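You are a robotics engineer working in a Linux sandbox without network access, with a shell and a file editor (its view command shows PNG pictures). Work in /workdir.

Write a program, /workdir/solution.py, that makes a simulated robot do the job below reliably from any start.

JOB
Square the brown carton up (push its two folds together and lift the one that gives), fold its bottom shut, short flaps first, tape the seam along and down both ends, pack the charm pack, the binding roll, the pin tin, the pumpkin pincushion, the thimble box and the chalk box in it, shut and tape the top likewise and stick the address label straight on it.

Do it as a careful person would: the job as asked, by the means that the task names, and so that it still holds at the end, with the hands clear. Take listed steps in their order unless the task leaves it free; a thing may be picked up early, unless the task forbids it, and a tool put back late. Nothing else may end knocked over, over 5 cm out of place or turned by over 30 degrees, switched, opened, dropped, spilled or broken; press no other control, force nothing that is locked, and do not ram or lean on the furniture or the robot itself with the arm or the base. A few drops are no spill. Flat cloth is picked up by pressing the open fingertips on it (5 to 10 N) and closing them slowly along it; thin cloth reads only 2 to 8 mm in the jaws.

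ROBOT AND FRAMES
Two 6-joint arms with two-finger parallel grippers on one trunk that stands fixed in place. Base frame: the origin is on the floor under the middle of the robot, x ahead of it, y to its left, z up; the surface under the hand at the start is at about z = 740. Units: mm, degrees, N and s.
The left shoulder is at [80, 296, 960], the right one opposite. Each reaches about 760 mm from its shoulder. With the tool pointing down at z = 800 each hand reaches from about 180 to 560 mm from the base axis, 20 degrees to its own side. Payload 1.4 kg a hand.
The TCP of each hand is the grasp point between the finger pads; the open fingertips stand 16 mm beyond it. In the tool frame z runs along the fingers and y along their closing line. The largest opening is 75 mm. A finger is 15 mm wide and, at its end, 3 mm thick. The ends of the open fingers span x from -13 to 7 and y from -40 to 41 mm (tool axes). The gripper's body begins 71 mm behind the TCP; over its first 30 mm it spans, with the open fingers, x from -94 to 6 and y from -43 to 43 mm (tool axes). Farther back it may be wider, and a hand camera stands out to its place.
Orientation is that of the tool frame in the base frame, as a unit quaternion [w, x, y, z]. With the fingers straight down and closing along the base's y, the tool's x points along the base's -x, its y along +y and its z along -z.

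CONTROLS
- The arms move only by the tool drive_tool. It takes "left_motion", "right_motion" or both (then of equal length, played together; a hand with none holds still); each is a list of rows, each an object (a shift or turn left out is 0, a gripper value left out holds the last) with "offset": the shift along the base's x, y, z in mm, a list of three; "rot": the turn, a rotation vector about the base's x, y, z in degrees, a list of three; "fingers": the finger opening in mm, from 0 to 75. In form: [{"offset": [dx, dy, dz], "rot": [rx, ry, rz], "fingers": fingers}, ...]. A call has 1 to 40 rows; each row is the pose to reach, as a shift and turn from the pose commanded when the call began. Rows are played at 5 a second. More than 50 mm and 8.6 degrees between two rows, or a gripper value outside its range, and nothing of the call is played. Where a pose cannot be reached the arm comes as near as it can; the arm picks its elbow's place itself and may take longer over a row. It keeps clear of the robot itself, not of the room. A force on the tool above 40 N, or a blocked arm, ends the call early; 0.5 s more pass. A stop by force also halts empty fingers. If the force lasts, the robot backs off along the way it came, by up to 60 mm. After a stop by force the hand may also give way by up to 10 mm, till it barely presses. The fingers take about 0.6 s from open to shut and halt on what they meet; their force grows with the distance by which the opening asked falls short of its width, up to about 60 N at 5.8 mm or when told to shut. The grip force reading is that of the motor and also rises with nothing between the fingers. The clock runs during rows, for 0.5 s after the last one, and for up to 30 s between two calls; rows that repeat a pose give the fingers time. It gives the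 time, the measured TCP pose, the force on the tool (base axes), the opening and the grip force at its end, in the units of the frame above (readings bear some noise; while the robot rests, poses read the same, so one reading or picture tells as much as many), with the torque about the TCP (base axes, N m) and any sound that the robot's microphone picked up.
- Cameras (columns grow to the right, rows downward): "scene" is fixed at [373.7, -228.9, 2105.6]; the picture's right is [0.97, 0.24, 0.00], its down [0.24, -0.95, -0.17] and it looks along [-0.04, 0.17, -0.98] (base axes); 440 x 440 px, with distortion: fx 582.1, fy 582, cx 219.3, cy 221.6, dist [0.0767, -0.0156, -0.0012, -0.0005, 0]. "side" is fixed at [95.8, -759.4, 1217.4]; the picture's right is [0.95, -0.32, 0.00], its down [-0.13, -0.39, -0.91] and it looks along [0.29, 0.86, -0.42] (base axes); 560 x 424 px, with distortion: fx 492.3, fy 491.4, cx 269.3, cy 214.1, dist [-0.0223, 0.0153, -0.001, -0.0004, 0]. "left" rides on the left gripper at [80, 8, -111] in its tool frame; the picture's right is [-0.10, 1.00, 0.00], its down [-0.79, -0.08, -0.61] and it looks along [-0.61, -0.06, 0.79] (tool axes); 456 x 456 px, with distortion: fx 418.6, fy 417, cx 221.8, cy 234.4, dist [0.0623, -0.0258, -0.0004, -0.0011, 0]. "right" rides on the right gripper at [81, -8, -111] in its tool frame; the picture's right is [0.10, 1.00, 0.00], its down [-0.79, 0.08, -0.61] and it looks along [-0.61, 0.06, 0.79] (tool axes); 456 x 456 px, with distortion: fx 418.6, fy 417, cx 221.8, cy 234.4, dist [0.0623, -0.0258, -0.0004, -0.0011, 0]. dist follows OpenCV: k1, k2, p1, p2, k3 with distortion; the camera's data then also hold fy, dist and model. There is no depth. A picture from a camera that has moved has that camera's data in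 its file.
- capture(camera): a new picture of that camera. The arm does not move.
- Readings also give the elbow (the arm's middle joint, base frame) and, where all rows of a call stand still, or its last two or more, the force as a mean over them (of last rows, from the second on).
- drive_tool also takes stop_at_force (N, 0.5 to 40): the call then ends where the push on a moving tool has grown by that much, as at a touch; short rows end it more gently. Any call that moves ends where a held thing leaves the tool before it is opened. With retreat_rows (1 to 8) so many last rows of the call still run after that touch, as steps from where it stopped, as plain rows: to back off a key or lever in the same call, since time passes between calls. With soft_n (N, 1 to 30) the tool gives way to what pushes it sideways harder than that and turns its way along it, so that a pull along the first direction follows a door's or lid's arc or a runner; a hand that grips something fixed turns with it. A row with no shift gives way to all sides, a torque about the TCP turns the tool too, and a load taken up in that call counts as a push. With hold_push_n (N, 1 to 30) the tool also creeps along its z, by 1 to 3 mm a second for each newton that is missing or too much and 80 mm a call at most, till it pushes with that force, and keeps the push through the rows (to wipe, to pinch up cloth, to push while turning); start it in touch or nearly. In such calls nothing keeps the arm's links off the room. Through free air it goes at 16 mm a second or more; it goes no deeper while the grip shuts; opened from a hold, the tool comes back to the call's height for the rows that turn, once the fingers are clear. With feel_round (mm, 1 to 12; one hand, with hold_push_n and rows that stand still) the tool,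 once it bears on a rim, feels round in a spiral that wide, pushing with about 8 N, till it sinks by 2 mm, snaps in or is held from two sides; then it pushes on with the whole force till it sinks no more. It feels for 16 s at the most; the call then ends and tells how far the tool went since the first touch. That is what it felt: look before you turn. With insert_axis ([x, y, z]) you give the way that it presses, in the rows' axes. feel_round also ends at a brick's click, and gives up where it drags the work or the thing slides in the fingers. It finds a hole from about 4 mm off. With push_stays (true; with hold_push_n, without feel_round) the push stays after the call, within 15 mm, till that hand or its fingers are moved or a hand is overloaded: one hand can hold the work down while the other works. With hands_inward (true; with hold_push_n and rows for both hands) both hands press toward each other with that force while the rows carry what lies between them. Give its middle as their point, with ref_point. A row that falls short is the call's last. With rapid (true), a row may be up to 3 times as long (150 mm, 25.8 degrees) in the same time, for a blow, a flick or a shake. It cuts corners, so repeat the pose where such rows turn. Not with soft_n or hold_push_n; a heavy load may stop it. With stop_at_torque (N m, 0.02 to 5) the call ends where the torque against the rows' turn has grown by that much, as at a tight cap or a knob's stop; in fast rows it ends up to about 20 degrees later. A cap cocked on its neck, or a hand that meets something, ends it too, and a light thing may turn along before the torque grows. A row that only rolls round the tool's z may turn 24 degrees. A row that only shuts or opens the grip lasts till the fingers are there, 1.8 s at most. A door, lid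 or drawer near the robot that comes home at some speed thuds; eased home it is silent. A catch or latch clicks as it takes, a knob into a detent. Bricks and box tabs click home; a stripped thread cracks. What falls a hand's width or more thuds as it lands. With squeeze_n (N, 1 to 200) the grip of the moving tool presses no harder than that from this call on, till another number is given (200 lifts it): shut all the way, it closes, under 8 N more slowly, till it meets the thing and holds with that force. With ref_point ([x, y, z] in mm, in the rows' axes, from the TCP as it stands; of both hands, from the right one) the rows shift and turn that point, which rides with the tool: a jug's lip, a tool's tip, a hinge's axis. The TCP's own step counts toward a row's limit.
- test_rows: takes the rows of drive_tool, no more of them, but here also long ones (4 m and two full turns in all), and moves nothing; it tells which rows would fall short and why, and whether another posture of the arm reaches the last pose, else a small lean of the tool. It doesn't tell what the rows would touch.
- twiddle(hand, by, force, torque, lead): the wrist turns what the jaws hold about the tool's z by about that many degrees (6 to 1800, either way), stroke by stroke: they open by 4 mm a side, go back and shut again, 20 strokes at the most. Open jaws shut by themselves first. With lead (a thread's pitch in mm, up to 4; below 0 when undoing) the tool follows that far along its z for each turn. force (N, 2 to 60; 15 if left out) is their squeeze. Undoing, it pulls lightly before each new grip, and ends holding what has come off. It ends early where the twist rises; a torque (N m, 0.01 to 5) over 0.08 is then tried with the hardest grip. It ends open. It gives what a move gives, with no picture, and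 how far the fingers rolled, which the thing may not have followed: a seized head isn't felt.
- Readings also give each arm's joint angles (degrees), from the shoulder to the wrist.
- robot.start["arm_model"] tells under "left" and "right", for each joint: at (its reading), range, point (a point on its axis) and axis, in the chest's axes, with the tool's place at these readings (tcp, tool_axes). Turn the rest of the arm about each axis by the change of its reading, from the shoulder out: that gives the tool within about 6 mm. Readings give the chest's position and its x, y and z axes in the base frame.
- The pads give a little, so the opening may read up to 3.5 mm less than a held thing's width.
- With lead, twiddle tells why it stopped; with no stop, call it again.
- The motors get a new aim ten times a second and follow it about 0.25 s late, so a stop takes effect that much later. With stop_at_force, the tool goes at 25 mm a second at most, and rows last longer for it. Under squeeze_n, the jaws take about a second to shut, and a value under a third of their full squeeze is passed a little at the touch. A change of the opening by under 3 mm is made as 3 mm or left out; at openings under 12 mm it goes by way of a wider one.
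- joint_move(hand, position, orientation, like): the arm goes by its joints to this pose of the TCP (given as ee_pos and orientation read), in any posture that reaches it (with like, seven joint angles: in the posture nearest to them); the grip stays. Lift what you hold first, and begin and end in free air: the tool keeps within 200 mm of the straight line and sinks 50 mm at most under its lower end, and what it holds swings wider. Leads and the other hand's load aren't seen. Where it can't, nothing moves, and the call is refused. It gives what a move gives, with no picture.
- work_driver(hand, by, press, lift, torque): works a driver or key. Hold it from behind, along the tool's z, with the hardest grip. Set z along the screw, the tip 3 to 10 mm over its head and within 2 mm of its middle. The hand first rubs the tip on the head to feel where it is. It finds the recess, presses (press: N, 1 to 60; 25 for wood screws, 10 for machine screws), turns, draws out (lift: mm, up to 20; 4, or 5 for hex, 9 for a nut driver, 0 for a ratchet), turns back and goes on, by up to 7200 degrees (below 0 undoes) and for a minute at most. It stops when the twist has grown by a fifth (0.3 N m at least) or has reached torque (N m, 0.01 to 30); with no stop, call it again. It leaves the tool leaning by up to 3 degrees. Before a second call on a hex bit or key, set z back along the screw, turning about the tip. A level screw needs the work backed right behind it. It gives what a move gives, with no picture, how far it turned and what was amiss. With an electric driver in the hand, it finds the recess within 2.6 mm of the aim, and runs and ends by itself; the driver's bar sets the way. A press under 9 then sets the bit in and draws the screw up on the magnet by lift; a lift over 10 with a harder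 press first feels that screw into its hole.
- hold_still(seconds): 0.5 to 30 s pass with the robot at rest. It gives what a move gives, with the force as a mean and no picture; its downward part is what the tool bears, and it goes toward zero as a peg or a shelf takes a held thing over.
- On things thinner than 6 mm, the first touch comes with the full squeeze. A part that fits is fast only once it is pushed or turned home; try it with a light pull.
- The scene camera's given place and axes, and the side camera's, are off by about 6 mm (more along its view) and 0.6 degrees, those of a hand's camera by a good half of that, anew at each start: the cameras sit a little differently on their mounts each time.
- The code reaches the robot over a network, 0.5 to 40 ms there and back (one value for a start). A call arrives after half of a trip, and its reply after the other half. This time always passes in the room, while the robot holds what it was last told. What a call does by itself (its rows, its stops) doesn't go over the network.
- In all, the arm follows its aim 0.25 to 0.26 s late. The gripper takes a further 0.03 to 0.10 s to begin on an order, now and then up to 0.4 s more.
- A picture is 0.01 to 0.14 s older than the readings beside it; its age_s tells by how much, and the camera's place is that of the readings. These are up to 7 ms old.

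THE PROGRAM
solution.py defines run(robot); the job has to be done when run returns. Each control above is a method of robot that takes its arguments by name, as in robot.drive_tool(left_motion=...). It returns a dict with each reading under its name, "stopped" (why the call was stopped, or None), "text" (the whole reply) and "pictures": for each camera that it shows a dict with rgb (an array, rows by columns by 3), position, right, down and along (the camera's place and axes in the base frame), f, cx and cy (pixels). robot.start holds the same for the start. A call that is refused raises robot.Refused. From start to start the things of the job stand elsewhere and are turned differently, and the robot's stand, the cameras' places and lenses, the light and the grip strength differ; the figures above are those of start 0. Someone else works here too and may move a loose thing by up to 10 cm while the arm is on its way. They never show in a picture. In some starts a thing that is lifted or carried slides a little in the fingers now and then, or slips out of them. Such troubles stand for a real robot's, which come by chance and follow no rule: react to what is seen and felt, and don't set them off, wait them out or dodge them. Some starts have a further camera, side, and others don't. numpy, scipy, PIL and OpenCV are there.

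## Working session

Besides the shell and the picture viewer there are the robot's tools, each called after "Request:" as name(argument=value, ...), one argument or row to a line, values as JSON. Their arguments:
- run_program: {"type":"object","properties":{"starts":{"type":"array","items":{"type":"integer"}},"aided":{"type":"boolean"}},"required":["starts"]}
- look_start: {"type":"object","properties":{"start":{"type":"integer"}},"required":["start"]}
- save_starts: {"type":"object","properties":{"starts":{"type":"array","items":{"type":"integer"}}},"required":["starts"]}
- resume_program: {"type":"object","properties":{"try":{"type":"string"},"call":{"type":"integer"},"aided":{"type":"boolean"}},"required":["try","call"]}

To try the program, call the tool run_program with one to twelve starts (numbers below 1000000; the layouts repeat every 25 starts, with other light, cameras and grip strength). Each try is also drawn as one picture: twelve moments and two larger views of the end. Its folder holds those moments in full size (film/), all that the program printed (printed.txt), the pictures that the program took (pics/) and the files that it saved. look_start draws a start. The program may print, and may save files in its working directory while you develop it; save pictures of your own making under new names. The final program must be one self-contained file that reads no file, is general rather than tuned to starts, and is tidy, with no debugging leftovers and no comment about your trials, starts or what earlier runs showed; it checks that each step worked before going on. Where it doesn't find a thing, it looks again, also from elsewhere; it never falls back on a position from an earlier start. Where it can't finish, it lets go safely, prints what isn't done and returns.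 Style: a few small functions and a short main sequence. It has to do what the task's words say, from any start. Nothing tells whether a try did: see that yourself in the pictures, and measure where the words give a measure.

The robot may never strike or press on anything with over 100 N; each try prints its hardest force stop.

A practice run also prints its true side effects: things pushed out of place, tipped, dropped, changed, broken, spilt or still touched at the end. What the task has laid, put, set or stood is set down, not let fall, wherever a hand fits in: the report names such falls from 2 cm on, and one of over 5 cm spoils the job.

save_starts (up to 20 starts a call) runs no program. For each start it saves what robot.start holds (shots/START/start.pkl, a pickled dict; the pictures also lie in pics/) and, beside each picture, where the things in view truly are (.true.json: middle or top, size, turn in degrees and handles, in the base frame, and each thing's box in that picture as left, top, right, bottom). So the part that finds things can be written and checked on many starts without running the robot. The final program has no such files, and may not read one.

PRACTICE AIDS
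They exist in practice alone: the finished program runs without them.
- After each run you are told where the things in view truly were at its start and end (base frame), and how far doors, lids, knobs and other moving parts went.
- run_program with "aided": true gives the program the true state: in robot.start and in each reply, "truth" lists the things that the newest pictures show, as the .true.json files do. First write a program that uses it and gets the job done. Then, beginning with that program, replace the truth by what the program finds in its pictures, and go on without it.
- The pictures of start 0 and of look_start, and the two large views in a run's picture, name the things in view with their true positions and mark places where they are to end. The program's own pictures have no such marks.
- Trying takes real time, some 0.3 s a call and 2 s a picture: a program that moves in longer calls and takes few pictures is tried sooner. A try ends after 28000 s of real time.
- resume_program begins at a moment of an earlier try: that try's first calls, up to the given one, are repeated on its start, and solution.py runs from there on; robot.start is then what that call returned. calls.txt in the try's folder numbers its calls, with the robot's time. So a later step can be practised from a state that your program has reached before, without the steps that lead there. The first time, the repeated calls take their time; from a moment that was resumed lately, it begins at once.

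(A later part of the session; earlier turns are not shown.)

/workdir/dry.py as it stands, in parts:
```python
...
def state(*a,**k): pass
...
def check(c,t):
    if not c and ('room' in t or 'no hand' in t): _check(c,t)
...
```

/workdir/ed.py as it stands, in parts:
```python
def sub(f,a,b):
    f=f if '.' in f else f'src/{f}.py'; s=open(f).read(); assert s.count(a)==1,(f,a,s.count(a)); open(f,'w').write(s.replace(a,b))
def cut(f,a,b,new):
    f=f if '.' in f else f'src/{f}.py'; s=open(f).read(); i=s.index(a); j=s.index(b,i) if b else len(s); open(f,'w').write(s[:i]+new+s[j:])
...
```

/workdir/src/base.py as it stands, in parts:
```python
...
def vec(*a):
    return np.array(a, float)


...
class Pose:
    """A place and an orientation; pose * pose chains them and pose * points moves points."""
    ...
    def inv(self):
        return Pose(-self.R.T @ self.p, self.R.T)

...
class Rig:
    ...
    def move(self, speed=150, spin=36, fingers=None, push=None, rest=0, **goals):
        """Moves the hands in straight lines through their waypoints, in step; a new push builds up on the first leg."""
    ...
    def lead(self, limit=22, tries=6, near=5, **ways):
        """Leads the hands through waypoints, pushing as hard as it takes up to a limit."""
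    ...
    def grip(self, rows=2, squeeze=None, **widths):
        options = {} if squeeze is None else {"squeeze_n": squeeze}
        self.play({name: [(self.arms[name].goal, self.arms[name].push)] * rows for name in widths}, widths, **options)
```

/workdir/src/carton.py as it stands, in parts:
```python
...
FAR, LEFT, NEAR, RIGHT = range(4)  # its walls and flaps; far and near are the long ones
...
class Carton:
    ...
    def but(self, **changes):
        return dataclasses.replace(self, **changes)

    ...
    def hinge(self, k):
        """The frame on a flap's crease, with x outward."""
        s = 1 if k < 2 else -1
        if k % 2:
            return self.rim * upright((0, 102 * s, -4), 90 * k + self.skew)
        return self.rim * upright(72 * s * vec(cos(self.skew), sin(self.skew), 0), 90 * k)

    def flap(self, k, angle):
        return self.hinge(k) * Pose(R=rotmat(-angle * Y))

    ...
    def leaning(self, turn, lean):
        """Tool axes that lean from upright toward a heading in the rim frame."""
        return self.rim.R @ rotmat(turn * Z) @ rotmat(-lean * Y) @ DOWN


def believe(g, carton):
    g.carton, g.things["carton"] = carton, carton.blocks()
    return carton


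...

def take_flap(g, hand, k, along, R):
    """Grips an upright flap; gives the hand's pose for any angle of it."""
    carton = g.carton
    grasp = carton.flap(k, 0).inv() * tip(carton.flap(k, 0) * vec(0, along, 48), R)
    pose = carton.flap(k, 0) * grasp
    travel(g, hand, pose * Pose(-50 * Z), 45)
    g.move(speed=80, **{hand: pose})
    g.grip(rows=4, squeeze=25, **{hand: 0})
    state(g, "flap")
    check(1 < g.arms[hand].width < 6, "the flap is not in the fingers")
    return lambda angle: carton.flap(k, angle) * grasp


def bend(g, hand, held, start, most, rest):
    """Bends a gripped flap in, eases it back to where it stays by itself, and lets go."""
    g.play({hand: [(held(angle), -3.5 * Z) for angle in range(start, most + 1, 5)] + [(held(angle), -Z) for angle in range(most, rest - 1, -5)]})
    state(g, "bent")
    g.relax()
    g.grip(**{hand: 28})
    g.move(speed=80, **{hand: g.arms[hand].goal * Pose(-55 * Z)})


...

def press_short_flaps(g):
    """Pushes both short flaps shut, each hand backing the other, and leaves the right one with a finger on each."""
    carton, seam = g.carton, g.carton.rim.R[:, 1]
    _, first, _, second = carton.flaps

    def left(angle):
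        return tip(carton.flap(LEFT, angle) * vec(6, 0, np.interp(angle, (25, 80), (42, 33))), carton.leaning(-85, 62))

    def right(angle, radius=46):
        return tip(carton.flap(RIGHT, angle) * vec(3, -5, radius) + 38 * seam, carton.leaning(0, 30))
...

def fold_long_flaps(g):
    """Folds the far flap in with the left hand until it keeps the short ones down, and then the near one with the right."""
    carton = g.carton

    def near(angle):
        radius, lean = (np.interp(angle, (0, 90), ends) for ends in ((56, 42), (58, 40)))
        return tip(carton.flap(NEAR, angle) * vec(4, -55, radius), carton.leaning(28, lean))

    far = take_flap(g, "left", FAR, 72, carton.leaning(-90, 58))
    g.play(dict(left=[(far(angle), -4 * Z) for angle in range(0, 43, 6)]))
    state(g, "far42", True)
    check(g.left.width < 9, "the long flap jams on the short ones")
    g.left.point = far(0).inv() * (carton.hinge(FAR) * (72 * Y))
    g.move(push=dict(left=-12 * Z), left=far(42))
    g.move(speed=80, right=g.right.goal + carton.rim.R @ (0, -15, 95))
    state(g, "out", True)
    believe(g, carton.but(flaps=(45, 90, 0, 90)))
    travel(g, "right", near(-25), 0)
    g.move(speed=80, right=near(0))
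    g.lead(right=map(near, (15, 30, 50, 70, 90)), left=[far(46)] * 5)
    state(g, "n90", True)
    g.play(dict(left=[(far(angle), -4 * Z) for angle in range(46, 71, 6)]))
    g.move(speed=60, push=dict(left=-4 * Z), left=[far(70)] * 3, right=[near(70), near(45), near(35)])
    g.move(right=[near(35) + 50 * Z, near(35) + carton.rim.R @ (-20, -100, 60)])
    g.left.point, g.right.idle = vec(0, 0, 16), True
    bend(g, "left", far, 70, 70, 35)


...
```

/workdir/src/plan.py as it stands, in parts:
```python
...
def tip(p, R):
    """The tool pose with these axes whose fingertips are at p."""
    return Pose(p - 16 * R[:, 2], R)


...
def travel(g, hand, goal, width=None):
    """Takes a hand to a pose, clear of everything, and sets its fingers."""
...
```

```bash
cd /workdir && cat src/sight.py src/dev.py; cat exp/go mk st
```

```text
# ---------------------------------------------------------------- pictures

def disc(radius):
    return cv2.getStructuringElement(cv2.MORPH_ELLIPSE, (2 * radius + 1,) * 2)


class View:
    """A picture, with where its camera and the arms stood."""

    def __init__(self, g, name):
        if name in SIDE:
            g.note(g.robot.hold_still(seconds=0.5))
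        picture = g.robot.capture(camera=name)["pictures"][name]
        self.name, self.rgb = name, np.asarray(picture["rgb"], np.uint8)
        self.lens = np.array([[picture["f"], 0, picture["cx"]], [0, picture.get("fy", picture["f"]), picture["cy"]], [0, 0, 1]])
        self.dist = np.array(picture.get("dist", np.zeros(5)), float)
        axes_given = Rotation.from_matrix(np.column_stack([picture[k] for k in ("right", "down", "along")]))
        self.mount = (g.arms[name].read.inv() if name in SIDE else Pose()) * Pose(picture["position"], axes_given.as_matrix())
        self.stood = {hand: (arm.q, arm.width) for hand, arm in g.arms.items()}
        self.place(g)
        self.mask(g)

    def place(self, g):
        """Puts the camera where it truly is."""
        arm = g.arms.get(self.name)
        carrier, errors = (arm.true(self.stood[arm.name][0]), arm.errors[9:]) if arm else (Pose(), g.errors)
        self.pose = carrier * Pose(self.mount.p + errors[:3], rotmat(errors[3:]) @ self.mount.R)

    def mask(self, g):
        """Marks the pixels that the robot leaves in sight and that have the table behind them."""
        free = np.ones(self.rgb.shape[:2], np.uint8)
        if g.table is not None:
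            rays = (self.rays(np.dstack(np.indices(free.shape)[::-1])) @ self.pose.R.T).reshape(*free.shape, 3)
            ground = self.pose.p + rays * (TABLE - self.pose.p[2]) / np.minimum(rays[..., 2:], -0.01)
            free = cv2.remap(g.table, np.float32((ground - GRID[0, 0])[..., 1::-1] / 4), None, cv2.INTER_NEAREST)
        for hand, (q, width) in self.stood.items():
            points, radii = arm_balls(g.arms[hand], g.arms[hand].true(q), width)
            for pixel, radius, depth in zip(self.pixels(points), radii, (points - self.pose.p) @ self.pose.R[:, 2]):
                if depth > radius + 25:
                    spare = 4 if hand == self.name else 15
                    cv2.circle(free, pixel.astype(int), int(self.lens[0, 0] * (radius + spare) / depth), 0, -1)
        self.free = free > 0
        if self.name in SIDE:
            self.free[int(0.84 * len(free)):] = False

    def pixels(self, points):
        p = (np.asarray(points, float) - self.pose.p) @ self.pose.R
        xy = np.clip(p[..., :2] / np.maximum(p[..., 2:], 1), -20, 20)
        r = np.minimum((xy * xy).sum(-1, keepdims=True), 1)
        k1, k2, p1, p2, k3 = self.dist
        xy = xy * (1 + r * (k1 + r * (k2 + r * k3)) + 2 * xy @ vec([p2], [p1])) + r * vec(p2, p1)
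        return xy * self.lens.diagonal()[:2] + self.lens[:2, 2]

    def rays(self, pixels):
        """Directions through pixels, in the camera's axes."""
        xy = cv2.undistortPoints(np.asarray(pixels, float).reshape(-1, 1, 2), self.lens, self.dist).reshape(-1, 2)
        rays = np.column_stack([xy, np.ones(len(xy))])
        return rays / np.linalg.norm(rays, axis=1, keepdims=True)

    def colours(self):
        """For each pixel the logarithms of red and of blue over green, and of brightness, less those of the table."""
        light = np.log(cv2.GaussianBlur(self.rgb.astype(np.float32), (0, 0), 0.6) + 2)
        colours = np.dstack([light[..., ::2] - light[..., 1:2], light[..., 1]])
        table = vec(-0.13, -0.34, 4.6)
        green = colours[(np.abs(colours - table) < (0.1, 0.15, 0.9)).all(2)]
        return colours - np.float32(np.median(green, 0) if len(green) > 2000 else table)

    def outline(self, solids, spare=0):
        """The pixels that convex solids cover, and so many more round them."""
        covered = np.zeros(self.free.shape, np.uint8)
        for solid in solids:
            cv2.fillConvexPoly(covered, cv2.convexHull(np.int32(self.pixels(solid) * 16)), 1, shift=4)
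        return cv2.dilate(covered, disc(spare)) > 0

    def sample(self, image, points):
        """What an image laid over this picture holds at a grid of points."""
        return cv2.remap(image.astype(np.float32), self.pixels(points).astype(np.float32), None, cv2.INTER_LINEAR)

    def shows(self, points, hidden, spare=1):
        """Which of a grid of points are in sight past the robot and some solids."""
        return self.sample(self.free & ~self.outline(hidden, spare), points)


def look(g, point, hands=SIDE, turn=0, distance=380):
    """Pictures of a point from above and from the hands, each from its own side or from so many degrees further round."""
    views = []
    for hand in hands:
        arm, surroundings = g.arms[hand], (g.blocks(), (), partner(g, hand))
        lens, sight = vec(80, 0, -111), vec(-sin(30), 0, cos(30))
        wanted = rotmat((heading(point - shoulder(hand)) + turn - 12 * SIDE[hand]) * Z) @ vec(cos(48), 0, -sin(48))

        def rate(pose):
            nearer = distance - norm(pose * lens - point)
            yield 25 - 16 * norm(pose.R @ sight - wanted) - nearer / 15 - norm(joints(hand, pose)[0] - arm.motors) / 40
            yield room(arm, pose, 75, *surroundings)

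        options = [Pose(point - R @ (far * sight + lens), R) for far in range(distance, 280, -50) for R in attitudes(hand, point, range(20, 96, 15))]
        travel(g, hand, best(options, rate)[0], None if len(arm.held) else 75)
        views.append(View(g, hand))
        arm.idle = True
    return [View(g, "scene")] + views


def like(samples, tolerances):
    """A tone: it rates colours from 1 near any of the samples down to -1 beyond their tolerances."""
    samples, tolerances = np.float32([samples, tolerances]).reshape(2, -1, 1, 1, 3)
    return lambda colours: np.clip(2.5 * (1 - np.linalg.norm((colours - samples) / tolerances, axis=3).min(0)), -1, 1)


GRID = np.dstack([*np.mgrid[100:1000:4.0, -900:500:4.0], np.full((225, 350), TABLE)])  # the table's plane


def spot(views, tone, shape, height, yaws, hidden=(), within=True):
    """Where on the table a shape stands out best in a tone, as x, y and yaw, and how well, up to 1."""
    total, count = -0.3, 0.3
    for view in views:
        shown = view.shows(GRID + height * Z, hidden)
        total, count = total + shown * tone(view.sample(view.colours, GRID + height * Z)), count + shown
    ratings = []
    for yaw in yaws:
        stamp = np.zeros((111, 111), np.float32)
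        for solid in shape((0, 0, yaw)):
            cv2.fillConvexPoly(stamp, cv2.convexHull(np.int32(solid[:, 1::-1] / 4 + 55.5)), 1)
        ring = cv2.dilate(stamp, disc(4)) - cv2.dilate(stamp, disc(1))
        ratings.append(np.where(within, cv2.filter2D(total / count, -1, stamp / stamp.sum() - ring / ring.sum()) / 2, -1))
    k, i, j = np.unravel_index(np.argmax(ratings), np.shape(ratings))
    return vec(*GRID[i, j, :2], yaws[k]), ratings[k][i, j]


class Pane:
    """The part of a picture round some solids, as a tone at an even scale."""

    def __init__(self, view, tone, solids, hidden, margin, grain):
        points = np.concatenate(solids)
        size = max(100, (points.mean(0) - view.pose.p) @ view.pose.R[:, 2]) / view.lens[0, 0]
        pixels, end = view.pixels(points), np.array(view.free.shape[::-1])
        self.low = np.clip(pixels.min(0) - margin / size, 0, end - 4).astype(int)
        high = np.clip(pixels.max(0) + margin / size, self.low + 4, end).astype(int)
        self.view, self.zoom = view, size / grain
        tones = (tone(view.colours) * (view.free & ~view.outline(hidden, 1)))[self.low[1]:high[1], self.low[0]:high[0]]
        self.tones = cv2.resize(np.float32(tones), None, fx=self.zoom, fy=self.zoom)

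    def cover(self, solids):
        covered = np.zeros(self.tones.shape, np.uint8)
        for corners in np.int32(((self.view.pixels(solids) - self.low + 0.5) * self.zoom - 0.5) * 16):
            cv2.fillConvexPoly(covered, cv2.convexHull(corners), 1, shift=4)
        return covered

    def score(self, solids):
        covered = self.cover(solids)
        return cv2.mean(self.tones, covered)[0] * cv2.countNonZero(covered)

    def sides(self, solids):
        """The sum and the count of the tones seen just inside an outline, and of those just outside it."""
        covered = self.cover(solids)
        bands = [self.tones[band] for band in (covered > cv2.erode(covered, disc(5)), covered < cv2.dilate(covered, disc(5)))]
        return np.array([(band.sum(), np.count_nonzero(band)) for band in bands])


def fit(views, tone, shape, start, spread, hidden=(), grain=1.0):
    """The numbers near start with which a shape's outline best covers a tone, and its contrast there, up to 1."""
    start, spread = np.array(start, float), np.array(spread, float)
    panes = [Pane(view, tone, shape(start), hidden, 25 + 3 * spread[0], grain) for view in views]
    panes = sorted(panes, key=lambda pane: -pane.sides(shape(start))[1, 1] / max(pane.zoom, 1))[:4]
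    rng, middle, scatter = np.random.default_rng(0), np.zeros(len(start)), np.eye(len(start))
    for _ in range(10 + 3 * np.count_nonzero(spread)):
        steps = rng.multivariate_normal(0 * middle, scatter, 24)
        scores = [sum(pane.score(solids) for pane in panes) - 5 * x @ x for x in middle + steps for solids in [shape(start + x * spread)]]
        steps = steps[np.argsort(scores)[-6:]]
        middle, scatter = middle + steps.mean(0), 0.6 * scatter + 0.4 * steps.T @ steps / 6
    numbers = start + middle * spread
    sums, counts = sum(pane.sides(shape(numbers)) for pane in panes).T
    return numbers, sums / (counts + 50) @ (0.5, -0.5)


# ---------------------------------------------------------------- calibration

SURVEY = {
    "left": ((-25, 0, 135, 70, 40, 5), (10, 30, 85, 80, 35, 25), (30, -25, 150, 10, 75, 95), (20, 10, 80, 65, 80, 80),
             (40, -20, 105, 75, 100, 25), (25, 5, 130, -15, 90, -100), (45, -10, 150, -10, 125, -95), (25, 30, 60, 80, 95, -90)),
    "right": ((0, 30, 95, 75, 40, 40), (-25, -5, 135, 35, 35, 65), (10, -15, 125, 30, 100, 95), (50, -25, 110, 75, 95, 60),
              (30, 20, 115, 15, 145, -80), (20, 0, 145, -20, 130, -95), (30, -20, 130, 30, 85, -80), (-20, 25, 60, 70, 75, -100))}


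def features(view):
    """Rays to the distinct spots of a picture, and their descriptors."""
    grey = cv2.cvtColor(view.rgb, cv2.COLOR_RGB2GRAY)
    sift = cv2.SIFT_create(contrastThreshold=0.012 * grey.mean() / 100)
    spots, codes = sift.detectAndCompute(grey, view.free.astype(np.uint8))
    if len(spots) < 3:
        return np.tile(Z, (3, 1)), np.zeros((3, 128))
    return view.rays(np.array([s.pt for s in spots]) - 0.25), np.sqrt(codes / codes.sum(1, keepdims=True))


def matches(views):
    """For each spot seen in two pictures, the numbers of both and its ray in each."""
    found = []
    for (i, (rays, codes)), (j, (others, theirs)) in itertools.combinations(enumerate(map(features, views)), 2):
        apart = cdist(codes, theirs)
        nearest, (first, second) = apart.argmin(1), np.sort(apart, 1)[:, :2].T
        good = np.flatnonzero((first < np.minimum(0.75 * second, 0.5)) & (apart.argmin(0)[nearest] == np.arange(len(codes))))
        found += [((i, j), (rays[k], others[nearest[k]])) for k in good if len(good) >= 4]
    if len(found) < 50:
        raise Failed("the cameras show too little to calibrate the arms")
    return [np.array(column) for column in zip(*found)]


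def calibrate(g, views, pairs, touches=()):
    """Finds the errors of arms and cameras that make matching rays meet and put the touches on the table."""
    numbers, rays = pairs
    spread = np.array(([0.7] * 3 + [3] * 3 + [15] * 3 + [3] * 3 + [0.3] * 3) * 2 + [6] * 3 + [0.5] * 3)

    def misses(errors):
        g.left.errors, g.right.errors, g.errors = np.split(errors, [15, 30])
        for view in views:
            view.place(g)
        p, R = (np.array(a)[numbers] for a in zip(*((v.pose.p, v.pose.R) for v in views)))
        d = np.einsum("nkij,nkj->nki", R, rays)
        normals = np.cross(p[:, 1:] - p[:, :1], d)
        heights = [lowest(arm.true(q), 0) - TABLE for arm, q in touches]
        return np.append(420 * (normals[:, 0] * d[:, 1]).sum(1) / np.linalg.norm(normals, axis=(1, 2)), heights)

    errors = np.concatenate([g.left.errors, g.right.errors, g.errors])
    for scale in (2, 1, 1) if touches else (40, 40, 20, 20, 10, 10, 5, 5, 3, 2, 2, 1, 1):
        miss = misses(errors)
        slopes = np.column_stack([(misses(errors + step) - miss) / 0.01 for step in 0.01 * np.eye(36)])
        weights = np.where(np.arange(len(miss)) < len(rays), (scale + miss ** 2 / scale) ** -2, 1)
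        errors = errors - np.linalg.solve(slopes.T * weights @ slopes + np.diag(spread ** -2), slopes.T * weights @ miss + errors / spread ** 2)
    agreeing = (np.abs(misses(errors)) < 1).sum()
    for view in views:
        view.mask(g)
    for arm in g.arms.values():
        arm.goal = arm.true(joints(arm.name, arm.aim)[0])
    return agreeing


def survey(g):
    """Pictures from above and from many postures of both arms."""
    g.play({hand: [(arm.pose + 40 * Z, 0 * Z), (PARK[hand], 0 * Z)] for hand, arm in g.arms.items()}, dict(left=75, right=75))
    views = [View(g, "scene")]
    for postures in zip(*SURVEY.values()):
        g.play({hand: [(forward(hand, q)[0], 0 * Z)] for hand, q in zip(SURVEY, postures)})
        views += [View(g, hand) for hand in SIDE]
    return views

import pickle, re, base64, io, time, zlib
np.set_printoptions(precision=1, suppress=True, linewidth=200)
RESUME = None
class DEV:
    n = 0; g = None; T = {}; views = []; said = []; f = None
def log(*a):
    print(re.sub(r'\[ +', '[', re.sub(' +', ' ', ' '.join('%.1f' % x if isinstance(x, float) else str(x) for x in a))), file=DEV.f, flush=True)
class _Pk(pickle.Pickler):
    def persistent_id(s, o):
        if type(o).__name__ in ('Pose', 'Block', 'View', 'Carton', 'Good', 'Floor', 'Arm', 'Spot') and not isinstance(o, type): return (type(o).__name__, dict(o.__dict__))
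class _Up(pickle.Unpickler):
    def persistent_load(s, i):
        o = globals()[i[0]].__new__(globals()[i[0]]); o.__dict__.update(i[1]); return o
def dumps(o): b = io.BytesIO(); _Pk(b).dump(o); return b.getvalue()
def loads(b): return _Up(io.BytesIO(b)).load()
def keep(g):
    pickle.dump((DEV.n, zlib.compress(dumps(({h: dict(a.__dict__) for h, a in g.arms.items()}, {k: v for k, v in g.__dict__.items() if k not in ('robot', 'arms', 'left', 'right', 'reply', 'views')})))), DEV.st); DEV.st.flush()
class Taped:
    def __init__(s, robot): s.r = robot
    def __getattr__(s, k):
        f = getattr(s.r, k)
        if k in ('start', 'Refused'): return f
        def call(**kw):
            keep(DEV.g) if DEV.g else 0
            r = f(**kw); DEV.n += 1
            DEV.last = {t['name']: t for t in r.get('truth', [])} if k == 'capture' else {}; DEV.T.update(DEV.last); DEV.seen = {n: (t, i) for n, (t, i) in getattr(DEV, 'seen', {}).items() if i > DEV.n - 7}; DEV.seen.update({n: (t, DEV.n) for n, t in DEV.last.items()}); DEV.fresh = {n: t for n, (t, i) in DEV.seen.items()}
            odd = [l for l in r['text'].split('\n') if not l.startswith(('t:', 'left_', 'right_', 'chest', 'left joints', 'right joints', 'taken', 'truth', 'stops so'))]
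            if odd or r['stopped']: log('  #%d' % DEV.n, k, r['stopped'], odd)
            return r
        return call
_rig, _view = Rig.__init__, View.__init__
def _rig2(g, robot):
    DEV.f = open('log.txt', 'w'); DEV.st = open('states.bin', 'wb'); DEV.vf = open('views.bin', 'wb')
    _rig(g, Taped(robot)); DEV.g = g
    if RESUME:
        DEV.n = RESUME[0]
        arms, rest = loads(zlib.decompress(base64.b64decode(RESUME[1])))
        for h, d in arms.items(): g.arms[h].__dict__.update(d)
        g.__dict__.update(rest)
def _view2(v, g, name):
    _view(v, g, name); v.truth = DEV.last; v.n = DEV.n
    pickle.dump(dumps(v), DEV.vf); DEV.vf.flush()
Rig.__init__, View.__init__ = _rig2, _view2
def side(g):
    if 'side' in g.robot.start['pictures'] or RESUME:
        try: g.robot.capture(camera='side')
        except g.robot.Refused: pass
def state(g, tag='', pic=False, show=('brown carton',)):
    if pic: side(g)
    o = []
    for n, t in sorted(DEV.T.items()):
        if 'now' in t: o.append(''.join(w[0] for w in n.split()[2:]).upper()[:2] + '=%d' % t['now'])
        elif n in show: o.append('%s%s y%d t%d' % (n.split()[-1], np.array(t['centre'], int), t['yaw'], t['tilt']))
    a = ' | '.join('%s %s e%s F%s w%.0f' % (h[0], np.round(m.pose * m.point).astype(int), np.round(-m.lag).astype(int), np.round(m.force).astype(int), m.width) for h, m in g.arms.items() if m.goal.gap(PARK[h])[0] > 30)
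    log('#%d' % DEV.n, tag, a, ' '.join(x for x in o if x not in DEV.said and not x.endswith(('=0', '=1')))); DEV.said = o
def _off(c):
    m = c.rim * (-51 * Z); W = [t['centre'] for n, t in DEV.fresh.items() if n == 'brown carton' or n.endswith('wall')]
    B = np.array([b.pose.p for b in c.blocks()[::3]]); e = [B[cdist([w], B).argmin()] - w for w in W]
    t = DEV.fresh.get('brown carton'); y = heading(c.rim.R[:, 1])
    return '%s yaw %.0f err %s %s' % (np.round(m), y - 90, np.mean(e, 0) if e else '', '%.1f' % wrap(y - t['yaw'], 180) if t else '')
DEV.off = _off; DEV.fresh = {}
#!/bin/bash
# exp/go 'statements' [@RUN_START:CALL]
cd /workdir; cat > exp/cur.py <<F

def run(robot):
    g = Rig(robot)
    try: $1
    except Failed as e: log('FAILED', e); side(g)
    log('END', DEV.n); keep(g)
F
./mk exp/cur.py $2
#!/usr/bin/env python3
# mk files... [@run:call]   (dev build);  mk final
import sys,pickle,base64,glob,os,py_compile,re
os.chdir('/workdir')
fs=[a for a in sys.argv[1:] if a[0]!='@' and a!='final']
core=[f'src/{n}.py' for n in 'base plan sight things carton tape goods main'.split() if os.path.exists(f'src/{n}.py')]
if 'final' in sys.argv:
    s=''.join(l for f in core for l in open(f) if not re.match(r'\s*(log|state|side)\(',l))
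else: s=''.join(open(f).read() for f in core+['src/dev.py']+fs)
for a in sys.argv[1:]:
    if a[0]=='@':
        r,c,*k=a[1:].split(':'); d=glob.glob(f'runs/{r}*')[0] if '_' not in r else f'runs/{r.replace("_","_start")}'; f=open(d+'/states.bin','rb'); S={}
        try:
            while 1: n,b=pickle.load(f); S[n]=b
        except EOFError: pass
        s+='\nRESUME = (%s, %r)\n'%(c,base64.b64encode(S[int((k or [c])[0])])); print(d)
open('solution.py','w').write(s); py_compile.compile('solution.py',doraise=True)
#!/usr/bin/env python3
# st RUN from to [step]: working points, lags, pushes and forces in the rim frame
exec(open('/workdir/off.py').read())
a=sys.argv
for n in range(int(a[2]),int(a[3])+1,int((a+[1])[4])):
    g=rig_of(a[1],n); r=g.carton.rim
    print(n,' | '.join(re.sub(r'\[ ','[',re.sub(' +',' ','%s e%s P%s F%s w%d'%(*[np.round(v).astype(int) for v in(r.inv()*(m.pose*m.point),-m.lag@r.R,m.push@r.R,m.force@r.R)],m.width))) for m in g.arms.values() if not m.idle))
```

```bash
cd /workdir && ./st 065_2 233 256; ./lg | tail -20; ls runs/065_start2/film runs/065_start2/pics | head -40
```

```text
233 [124 661 63] e[1 -1 1] P[0 0 0] F[-1 0 1] w74
234 [123 661 62] e[0 -1 0] P[0 0 0] F[0 -1 -1] w0
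235 [4 125 44] e[1 3 1] P[0 0 0] F[2 0 0] w0 | [-175 -15 116] e[3 1 0] P[0 0 0] F[1 1 0] w74
236 [4 125 44] e[1 3 1] P[0 0 0] F[0 0 0] w0 | [-4 -99 90] e[1 1 3] P[0 0 0] F[-1 0 -1] w74
237 [0 96 39] e[2 2 1] P[0 0 0] F[1 1 0] w0 | [-5 -98 9] e[0 0 1] P[0 0 0] F[2 -1 1] w74
238 [-1 83 32] e[2 1 1] P[0 -3 -2] F[-2 5 1] w0 | [-4 -99 9] e[0 -2 1] P[0 0 0] F[1 -1 1] w74
239 [-3 72 30] e[1 -3 9] P[0 -5 -3] F[0 6 4] w0 | [-4 -105 10] e[1 -8 2] P[0 0 0] F[-2 -2 1] w74
240 [-3 71 30] e[1 -4 9] P[0 -7 -5] F[1 4 6] w0 | [-4 -105 10] e[1 -8 2] P[0 2 -1] F[-1 -3 0] w75
241 [-3 69 29] e[1 -5 9] P[0 -8 -7] F[-1 3 6] w0 | [-3 -105 11] e[1 -7 3] P[0 4 -1] F[1 -5 0] w75
242 [-3 69 29] e[1 -5 8] P[0 -6 -8] F[0 2 8] w0 | [-3 -105 11] e[2 -7 3] P[0 6 -1] F[-1 -7 1] w75
243 [-3 70 28] e[1 -4 7] P[0 -5 -8] F[1 1 8] w0 | [-3 -102 13] e[1 -5 5] P[0 8 -1] F[0 -7 2] w75
244 [-3 73 25] e[1 -2 4] P[0 -4 -9] F[0 2 10] w0 | [-3 -96 11] e[2 2 3] P[0 9 -2] F[-3 -7 3] w75
245 [-3 71 22] e[1 0 13] P[0 -5 -10] F[-1 9 13] w0 | [-2 -95 10] e[3 2 2] P[1 8 -4] F[0 -7 6] w75
246 [-2 60 20] e[3 -11 11] P[1 -11 -15] F[1 6 11] w0 | [-1 -95 10] e[3 3 2] P[0 8 -5] F[0 -6 6] w75
247 [-19 108 -48] e[-15 37 -58] P[0 -4 -13] F[-1 1 5] w0 | [-23 -51 -16] e[-18 46 -24] P[0 7 -5] F[-3 1 0] w74
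248 [-3 67 -8] e[1 -4 -18] P[3 -15 -10] F[-1 0 -1] w0 | [1 -114 6] e[5 -17 -2] P[2 -5 -3] F[3 0 0] w74
249 [-3 68 15] e[1 -3 5] P[0 0 0] F[1 -2 -1] w0 | [-3 -99 13] e[1 -1 5] P[-1 1 3] F[1 0 0] w74
250 [-4 69 14] e[0 -2 5] P[0 1 0] F[0 -3 1] w0 | [-6 -96 8] e[-1 1 0] P[0 1 0] F[-1 0 0] w74
251 [-4 70 3] e[1 1 4] P[0 1 0] F[-2 3 1] w0 | [-5 -96 7] e[0 1 -1] P[0 0 0] F[-1 0 -1] w74
252 [-4 70 3] e[1 1 4] P[0 1 0] F[-2 3 1] w0 | [-5 -96 7] e[0 1 -1] P[0 0 0] F[-1 0 -1] w74
253 [-4 70 3] e[1 1 4] P[0 1 0] F[-1 0 1] w0 | [-3 -83 35] e[-1 -2 -3] P[0 0 0] F[-1 -1 -1] w74
254 [-3 69 -2] e[2 0 0] P[0 -3 -3] F[0 0 2] w0 | [1 -69 36] e[2 0 5] P[-1 1 2] F[1 -1 0] w74
255 [-4 69 -3] e[1 0 -1] P[0 -2 -3] F[1 -1 1] w0 | [-2 -68 28] e[-1 2 -2] P[0 0 -1] F[-1 -1 -1] w74
256 [-5 69 -3] e[0 0 -2] P[-1 -1 -2] F[1 -2 2] w0 | [1 -63 21] e[0 -2 2] P[0 0 0] F[3 -2 2] w74
== runs/065_start2/
#252 l98 l [370 -108 915] e[0 2 4] F[-3 2 1] w0 | r [441 -259 919] e[-1 1 -1] F[-1 0 -1] w75 carton[334 -137 862] y-65 t90 BB=-1 BW=92 FB=-1 LB=87 LW=87 RB=18 RW=87
#258 r82 l [370 -110 909] e[0 0 -2] F[1 0 1] w0 | r [429 -220 917] e[0 0 0] F[0 0 0] w75 carton[334 -138 861] y-64 t90 LB=92
#268 held l [355 -79 940] e[2 -5 5] F[1 -1 0] w0 | r [408 -171 911] e[0 -1 0] F[1 0 1] w75 carton[324 -119 862] y-66 t90 BW=93 LB=70 LW=86 RB=20 RW=86
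#271 flap l [443 -80 961] e[1 3 1] F[0 1 0] w3 | r [408 -171 911] e[0 -1 0] F[1 1 0] w75 
#273 far42 l [416 -104 977] e[3 -6 30] F[-2 5 10] w19 | r [407 -174 911] e[-1 -4 0] F[0 -1 -1] w75 carton[297 -151 859] y-61 t84 LB=68
FAILED the long flap jams on the short ones
END 274
runs/065_start2/film:
00_459s.png
01_459s.png
02_459s.png
03_459s.png
04_459s.png
05_484s.png
06_484s.png
07_509s.png
08_509s.png
09_509s.png
10_525s.png
11_525s.png

runs/065_start2/pics:
277_scene.json
277_scene.png
297_side.json
297_side.png
303_side.json
303_side.png
314_side.json
314_side.png
319_side.json
319_side.png
320_side.json
320_side.png
```

```bash
cd /workdir && cat exp/f7.py exp/f8.py; cat dry.py; cat /tmp/c.py
```

```text
def run(robot):
    g = dev0(robot)
    rim=true_rim(g); g.things['carton']=carton_blocks(rim,26,0)
    RR=rim.R@rotmat(-30*Y)@DOWN
    RL=rim.R@rotmat(-85*Z)@rotmat(-62*Y)@DOWN
    def left(a): return tip(flap(rim,90,a)*vec(6,0,np.interp(a,(25,80),(45,30))),RL)
    def right(a,r=48): return tip(flap(rim,270,a)*vec(3,-5,r)+38*rim.R[:,1],RR)
    travel(g,'left',left(-15)+10*Z,0); travel(g,'right',right(0)+45*Z,75)
    g.move(left=[left(0),left(25)],right=[right(0),right(25)],speed=80); state(g,'a0')
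    g.right.point=vec(0,-37,16)
    for a in(42,60,80):
        g.lead(left=[left(a)],right=[right(a)]); state(g,'a%d'%a)
    g.lead(left=[left(98)],near=2); state(g,'l98')
    g.lead(right=[right(80,62)],near=2); state(g,'slid')
    g.right.point=vec(0,0,16)
    g.lead(right=[right(90,63)],near=2); state(g,'down')
    g.move(left=left(98)+rim.R@vec(0,40,20)); g.lead(right=[right(90,63)],near=2); state(g,'held')
    g.things['carton']=carton_blocks(rim,90,0)
    R=rim.R@rotmat(-90*Z)@rotmat(-58*Y)@DOWN
    G=flap(rim,0,0).inv()*tip(flap(rim,0,0)*vec(0,74,48),R)
    def held(a): return flap(rim,0,a)*G
    o=arm_balls(g.right,g.right.pose,75)
    log([(g.left.margin(held(a)),between(arm_balls(g.left,held(a),3),o)) for a in (0,20,42)])
    travel(g,'left',held(0)*Pose(-45*Z),40); g.move(left=held(0),speed=80); g.grip(left=0,squeeze=25); state(g,'gripped')
    g.play(dict(left=[(held(a),-4*Z) for a in np.linspace(0,42,9)])); snap(g,'side',tag='g42')
    g.left.point=G.inv()*vec(0,74,0)
    g.move(left=held(42),push=dict(left=-12*Z))
    g.move(right=g.right.goal+rim.R@vec(0,-15,95),speed=80); state(g,'out')
    RN=rim.R@rotmat(35*Z)@rotmat(-40*Y)@DOWN
    def near(a): return tip(flap(rim,180,a)*vec(6,0,48),RN)
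    g.things['carton'][1]=flap_block(rim,0,42)
    travel(g,'right',near(-25),0); g.move(right=near(0),speed=80)
    for a in(15,30,50,70,90):
        g.lead(right=[near(a)]); state(g,'n%d'%a)
    g.move(right=near(90),push=dict(right=-14*Z)); snap(g,'side')
    g.play(dict(left=[(held(a),-1*Z) for a in np.linspace(42,18,6)])); g.grip(left=50)
    g.left.point=vec(0,25,16)
    def far(a): return tip(flap(rim,0,a)*vec(3,68,45)-26*rim.R[:,0],R)
    g.move(left=far(18))
    for a in(35,55,75,90):
        g.lead(left=[far(a)]); state(g,'f%d'%a)
    g.left.point=vec(0,0,16)
    g.move(left=far(90),push=dict(left=-18*Z)); state(g,'press')
    g.move(right=g.right.goal+60*Z); snap(g,'side',tag='shut')
    keep(g)
def run(robot):
    g = dev0(robot)
    rim=true_rim(g)
    R=rim.R@rotmat(-90*Z)@rotmat(-58*Y)@DOWN
    G=flap(rim,0,0).inv()*tip(flap(rim,0,0)*vec(0,70,48),R)
    def held(a): return flap(rim,0,a)*G
    def near(a): return tip(flap(rim,180,a)*vec(4,-55,np.interp(a,(0,90),(56,42))),rim.R@rotmat(28*Z)@rotmat(-np.interp(a,(0,90),(58,40))*Y)@DOWN)
    g.things['carton']=carton_blocks(rim,90,0); g.things['carton'][1]=flap_block(rim,0,45)
    travel(g,'right',near(-25),0); g.move(right=near(0),speed=80); state(g,'n0')
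    for a in(15,30,50,70,90):
        g.lead(right=[near(a)],left=[held(46)]); state(g,'n%d'%a)
    g.play(dict(left=[(held(a),-4*Z) for a in np.linspace(42,70,6)])); snap(g,'side',tag='g70')
    g.play(dict(left=[(held(a),-1*Z) for a in np.linspace(70,35,6)])); g.grip(left=24)
    g.move(left=g.left.goal*Pose(-50*Z),speed=80); state(g,'gone')
    g.move(right=[near(70),near(45),near(40)+50*Z],speed=80)
    g.move(right=g.right.goal+rim.R@vec(-20,-120,0))
    rim=true_rim(g); g.left.point=vec(0,0,16)
    R=rim.R@rotmat(-85*Z)@rotmat(-50*Y)@DOWN
    def both(z): return tip(rim*vec(z/9,72,z),R)
    g.things['carton']=carton_blocks(rim,90,40)
    travel(g,'left',both(70),75)
    g.move(left=both(42))
    for z in (30,15,3): g.lead(left=[both(z)],limit=25,near=2); state(g,'z%d'%z)
    snap(g,'side',tag='shut')
    keep(g)
# dry run of exp steps on synthetic layouts: python3 dry.py 'code' layouts...
exec(open('/workdir/mock.py').read())
import traceback, multiprocessing
def log(*a):
    if a and not str(a[0]).startswith(('#','  #')): OUT.append((a[-1] if isinstance(a[-1],float) else 99,re.sub(r'\[ +','[',re.sub(r' +',' ',' '.join('%.0f'%x if isinstance(x,float) else str(x) for x in a))).replace('.','')))
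def fit(views,tone,shape,start,spread,hidden=(),grain=1): shape(start); return np.array(start,float),1.
def state(*a,**k): pass
View.mask=lambda v,g:0
_check=check
def check(c,t):
    if not c and ('room' in t or 'no hand' in t): _check(c,t)
def _finder(name,g,views): return note(g,name,g.frames[name])
def holds(*a): return True
FINDERS={n:functools.partial(_finder,n) for n in FINDERS}
if 'make_room' not in globals():
    def make_room(g,f): log('ROOM')
if os.path.exists('dry_extra.py'): exec(open('dry_extra.py').read())
def one(s):
    global OUT,PICS
    OUT=[]; PICS=[]; g,F,m=layout(s); g.frames=F; m.noisy=1; t0=time.time(); bad=''
    try: exec(sys.argv[1],globals(),dict(g=g,F=F,s=s))
    except Exception as e:
        tb=traceback.extract_tb(e.__traceback__)[2:]; bad='%s in %s'%(str(e)[:90],'>'.join(f.name+('' if isinstance(e,Failed) else ':%d'%f.lineno) for f in tb if f.name!='check')); PICS.append(draw(g,s))
    return s,bad,OUT,(m.t,m.calls,m.shots,time.time()-t0),PICS
ims=[]; said=set(); T=[]; L=[int(a) for a in sys.argv[2:] if a!='v']; line=''
for s,bad,out,t,p in multiprocessing.Pool(2).imap(one,L or range(25)):
    ims+=p; T.append(t); low=min(out+[(99,'')])
    if 'v' in sys.argv: print(s,'; '.join(k for k,_ in itertools.groupby(o for _,o in out)),bad)
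    elif bad: print(s,'FAILED','same' if bad in said else bad,out[-1][1] if out and bad not in said else ''); said.add(bad)
    elif low[0]<4: line+='%d: %s | '%(s,low[1])
print('low:',line); print('max s/calls/pics/cpu',np.max(T,0).astype(int))
if ims: montage(ims[:12],4,gamma=1)
g.spot=work_spot(g); make_room(g,work_space(g.spot)); square_up(g); stand_up(g,g.spot); fold_shut(g); tape(g)
```

```bash
cd /workdir && cat crop; cat off.py | head -60; ./crop 'runs/065_start2/pics/*side.png' 120 60 320 280 2 3 0
```

```text
#!/usr/bin/env python3
# crop glob x y w h scale cols : crops of the newest run's pictures -> v/a.png
import sys,glob,os,cv2,numpy as np
os.chdir('/workdir'); R=sorted(glob.glob('runs/*/'),key=os.path.getmtime)[-1]
x,y,w,h=map(int,sys.argv[2:6]); s=float(sys.argv[6]); c=int(sys.argv[7]); skip=int(sys.argv[8]) if len(sys.argv)>8 else 1
o=[]; cv2.imwrite('v/a.png',np.zeros((8,8,3),'uint8'))
for f in sorted(glob.glob(R+'pics/'+sys.argv[1]+'.png'))[skip:]:
    i=cv2.resize(cv2.imread(f)[y:y+h,x:x+w],None,fx=s,fy=s,interpolation=cv2.INTER_CUBIC if s>1 else cv2.INTER_AREA); i=(255*(i/255)**.7).astype('uint8')
    cv2.putText(i,f.split('/')[-1][:-4],(3,12),0,.4,(0,255,255)); o.append(i)
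while len(o)%c:o.append(o[0]*0)
cv2.imwrite('v/a.png',np.vstack([np.hstack(o[i:i+c]) for i in range(0,len(o),c)]))
# offline access to the sources and to recorded views
import os,glob,sys
os.chdir('/workdir')
exec(''.join(open(f'src/{n}.py').read() for n in 'base plan sight things carton tape goods main dev'.split() if os.path.exists(f'src/{n}.py')))
def log(*a): pass
def stream(f):
    f=open(f,'rb')
    try:
        while 1: yield pickle.load(f)
    except (EOFError,pickle.UnpicklingError): pass
def rundir(r): return glob.glob(f'runs/{r}*')[0] if '_' not in r else r if r.startswith('runs') else f'runs/{r.replace("_","_start")}'
def views_of(r): return [loads(b) for b in stream(rundir(r)+'/views.bin')]
def rig_of(r,n=None):
    S=dict(stream(rundir(r)+'/states.bin')); arms,rest=loads(zlib.decompress(S[max(S) if n is None else n]))
    g=Rig.__new__(Rig); g.left,g.right=Arm('left'),Arm('right'); g.arms=dict(left=g.left,right=g.right)
    for h,d in arms.items(): g.arms[h].__dict__.update(d)
    g.__dict__.update(rest); return g
def montage(ims,cols,name='v/a.png',gamma=.7,scale=1):
    H=max(i.shape[0] for i in ims); W=max(i.shape[1] for i in ims); o=[]
    for i in ims:
        if i.ndim==2: i=np.dstack([i]*3)
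        z=np.zeros((H,W,3),'uint8'); z[:i.shape[0],:i.shape[1]]=255*(np.clip(i[:,:,::-1],0,255)/255)**gamma; o.append(z)
    while len(o)%cols: o.append(o[0]*0)
    im=np.vstack([np.hstack(o[i:i+cols]) for i in range(0,len(o),cols)])
    cv2.imwrite(name,im if scale==1 else cv2.resize(im,None,fx=scale,fy=scale,interpolation=cv2.INTER_AREA))
def pane_pics(views,tone,solids,hidden=(),size=200,n=4):
    P=sorted([Pane(v,tone,solids,hidden,30,.6) for v in views],key=lambda p:-p.sides(solids)[1,1]/max(p.zoom,1))[:n]; o=[]
    for p in P:
        h,w=p.tones.shape; H=p.low+np.round(vec(w,h)/p.zoom).astype(int)
        a=cv2.resize(p.view.rgb[p.low[1]:H[1],p.low[0]:H[0]],(w,h)); b=np.dstack([np.uint8(127+100*p.tones)]*3); f=size/max(h,w)
        c=cv2.resize(p.cover(solids),None,fx=f,fy=f); e=c>cv2.erode(c,disc(1))
        for i in(a,b): i=cv2.resize(i,None,fx=f,fy=f,interpolation=cv2.INTER_AREA); i[e]=(255,255,0) ; o.append(i)
    return o
def overlay(v,blocks,size=300,pad=30):
    P=v.pixels(np.concatenate(solids(blocks))); lo=np.clip(P.min(0)-pad*np.ptp(P,axis=0).max()/200,0,None).astype(int); hi=(P.max(0)+pad*np.ptp(P,axis=0).max()/200).astype(int)
    a=v.rgb[lo[1]:hi[1],lo[0]:hi[0]]; f=size/max(a.shape[:2]); a=cv2.resize(a,None,fx=f,fy=f)
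    for b in blocks:
        Q=np.int32(((v.pixels(b.corners)-lo+.5)*f-.5)*16); cv2.polylines(a,[cv2.convexHull(Q)],1,(255,255,0),1,cv2.LINE_AA,4)
    return aTraceback (most recent call last):
  File "/workdir/./crop", line 11, in <module>
    cv2.imwrite('v/a.png',np.vstack([np.hstack(o[i:i+c]) for i in range(0,len(o),c)]))
                          ~~~~~~~~~^^^^^^^^^^^^^^^^^^^^^^^^^^^^^^^^^^^^^^^^^^^^^^^^^^
    return _nx.concatenate(arrs, 0, dtype=dtype, casting=casting)
           ~~~~~~~~~~~~~~~^^^^^^^^^^^^^^^^^^^^^^^^^^^^^^^^^^^^^^^
ValueError: need at least one array to concatenate
```

```bash
cd /workdir && ./crop '*side' 170 100 260 230 1.6 3 0
```

```text
(no output)
```

View /workdir/v/a.png

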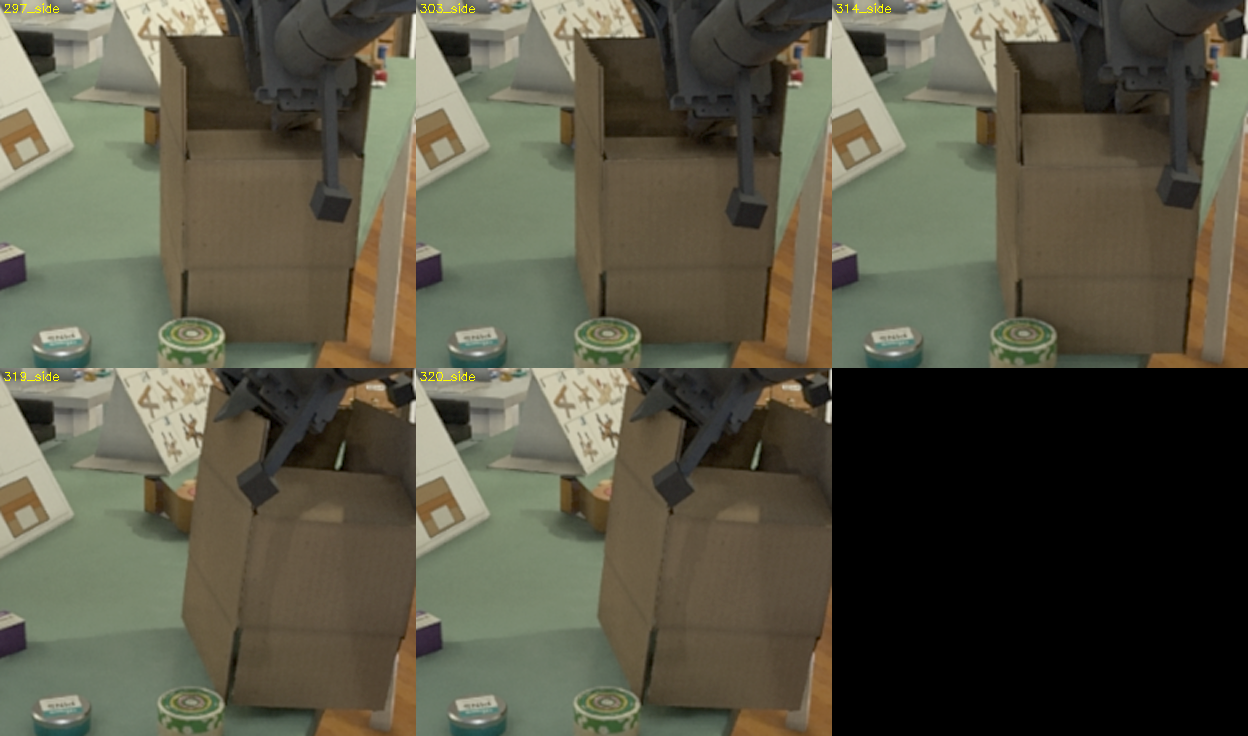

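```bash
cd /workdir && cat ed.py && python3 - <<'E'
from ed import *
f='src/carton.py'
cut(f,'def take_flap','def bend','''def take_flap(g, hand, k, along, R):
    """Grips a flap, to work on it at its crease; gives the hand's pose for any angle of it."""
    carton, arm = g.carton, g.arms[hand]
    grasp = carton.flap(k, 0).inv() * tip(carton.flap(k, 0) * vec(0, along, 48), R)
    pose = carton.flap(k, carton.flaps[k]) * grasp
    travel(g, hand, pose * Pose(-50 * Z), 45)
    g.move(speed=80, **{hand: pose})
    g.grip(rows=4, squeeze=25, **{hand: 0})
    state(g, "flap")
    check(1 < arm.width < 6, "the flap is not in the fingers")
    arm.point = grasp.inv() * (along * Y)
    return lambda angle: carton.flap(k, angle) * grasp


''')
sub(f,'''    g.grip(**{hand: 28})
''','''    g.grip(**{hand: 28})
    g.arms[hand].point = vec(0, 0, 16)
''')
sub(f,'''    g.left.point = far(0).inv() * (carton.hinge(FAR) * (72 * Y))
''','')
cut(f,'def press_short_flaps','def fold_long_flaps','''def press_left_flap(g):
    """Presses the left flap shut, while the right hand holds the carton by the other."""
    carton = g.carton
    _, first, _, second = carton.flaps

    def left(angle):
        return tip(carton.flap(LEFT, angle) * vec(6, 0, np.interp(angle, (25, 90), (42, 35))), carton.leaning(-85, 62))

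    held = take_flap(g, "right", RIGHT, -3, carton.leaning(carton.skew, 30))
    travel(g, "left", left(first - 40) + 10 * Z, 20)
    g.move(speed=80, push=dict(right=-3 * Z), left=[left(first - 25), left(first)], right=held(second + 10))
    for angle in np.linspace(first, 96, 7)[1:]:
        g.lead(left=[left(angle)], right=[held(second + 10)])
        state(g, "l%d" % angle, True)
    believe(g, carton.but(rim=carton.rim + -g.right.lag * (1, 1, 0), flaps=(0, 90, 0, second)))
    g.move(right=held(second) + -g.right.lag)
    g.grip(right=75)


def press_right_flap(g):
    """Presses the right flap shut with one finger, and sets the other on the left flap to free the left hand."""
    carton, seam = g.carton, g.carton.rim.R[:, 1]

    def right(angle):
        return tip(carton.flap(RIGHT, angle) * vec(3, -5, np.interp(angle, (40, 80), (54, 63))) + 38 * seam, carton.leaning(0, 30))

    g.right.point = vec(0, -37, 16)
    g.move(speed=80, right=right(carton.flaps[RIGHT]))
    for angle in np.linspace(carton.flaps[RIGHT], 82, 6)[1:]:
        g.lead(near=3, right=[right(angle)])
        state(g, "r%d" % angle, True)
    g.right.point = vec(0, 0, 16)
    g.lead(near=2, right=[right(90)])
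    g.move(left=[g.left.goal, g.left.goal + (40 * seam + 25 * Z)])
    g.lead(near=2, right=[right(90)])
    state(g, "held", True)
    believe(g, carton.but(flaps=(0, 90, 0, 90)))


''')
sub(f,'''    press_short_flaps(g)
''','''    press_left_flap(g)
    press_right_flap(g)
''')
E
python3 dry.py 'g.spot=work_spot(g); believe(g,Carton(g.spot+172*Z)); fold_shut(g)' 0 1 2 3 4 5; exp/go 'press_left_flap(g); press_right_flap(g); fold_long_flaps(g); track(g, g.carton.but(skew=0, flaps=(36, 85, 45, 85)))' @063_2:233
```

```text
def sub(f,a,b):
    f=f if '.' in f else f'src/{f}.py'; s=open(f).read(); assert s.count(a)==1,(f,a,s.count(a)); open(f,'w').write(s.replace(a,b))
def cut(f,a,b,new):
    f=f if '.' in f else f'src/{f}.py'; s=open(f).read(); i=s.index(a); j=s.index(b,i) if b else len(s); open(f,'w').write(s[:i]+new+s[j:])
def add(f,new): open(f'src/{f}.py','a').write(new)
low: 
max s/calls/pics/cpu [148  76   6   1]
runs/063_start2
```

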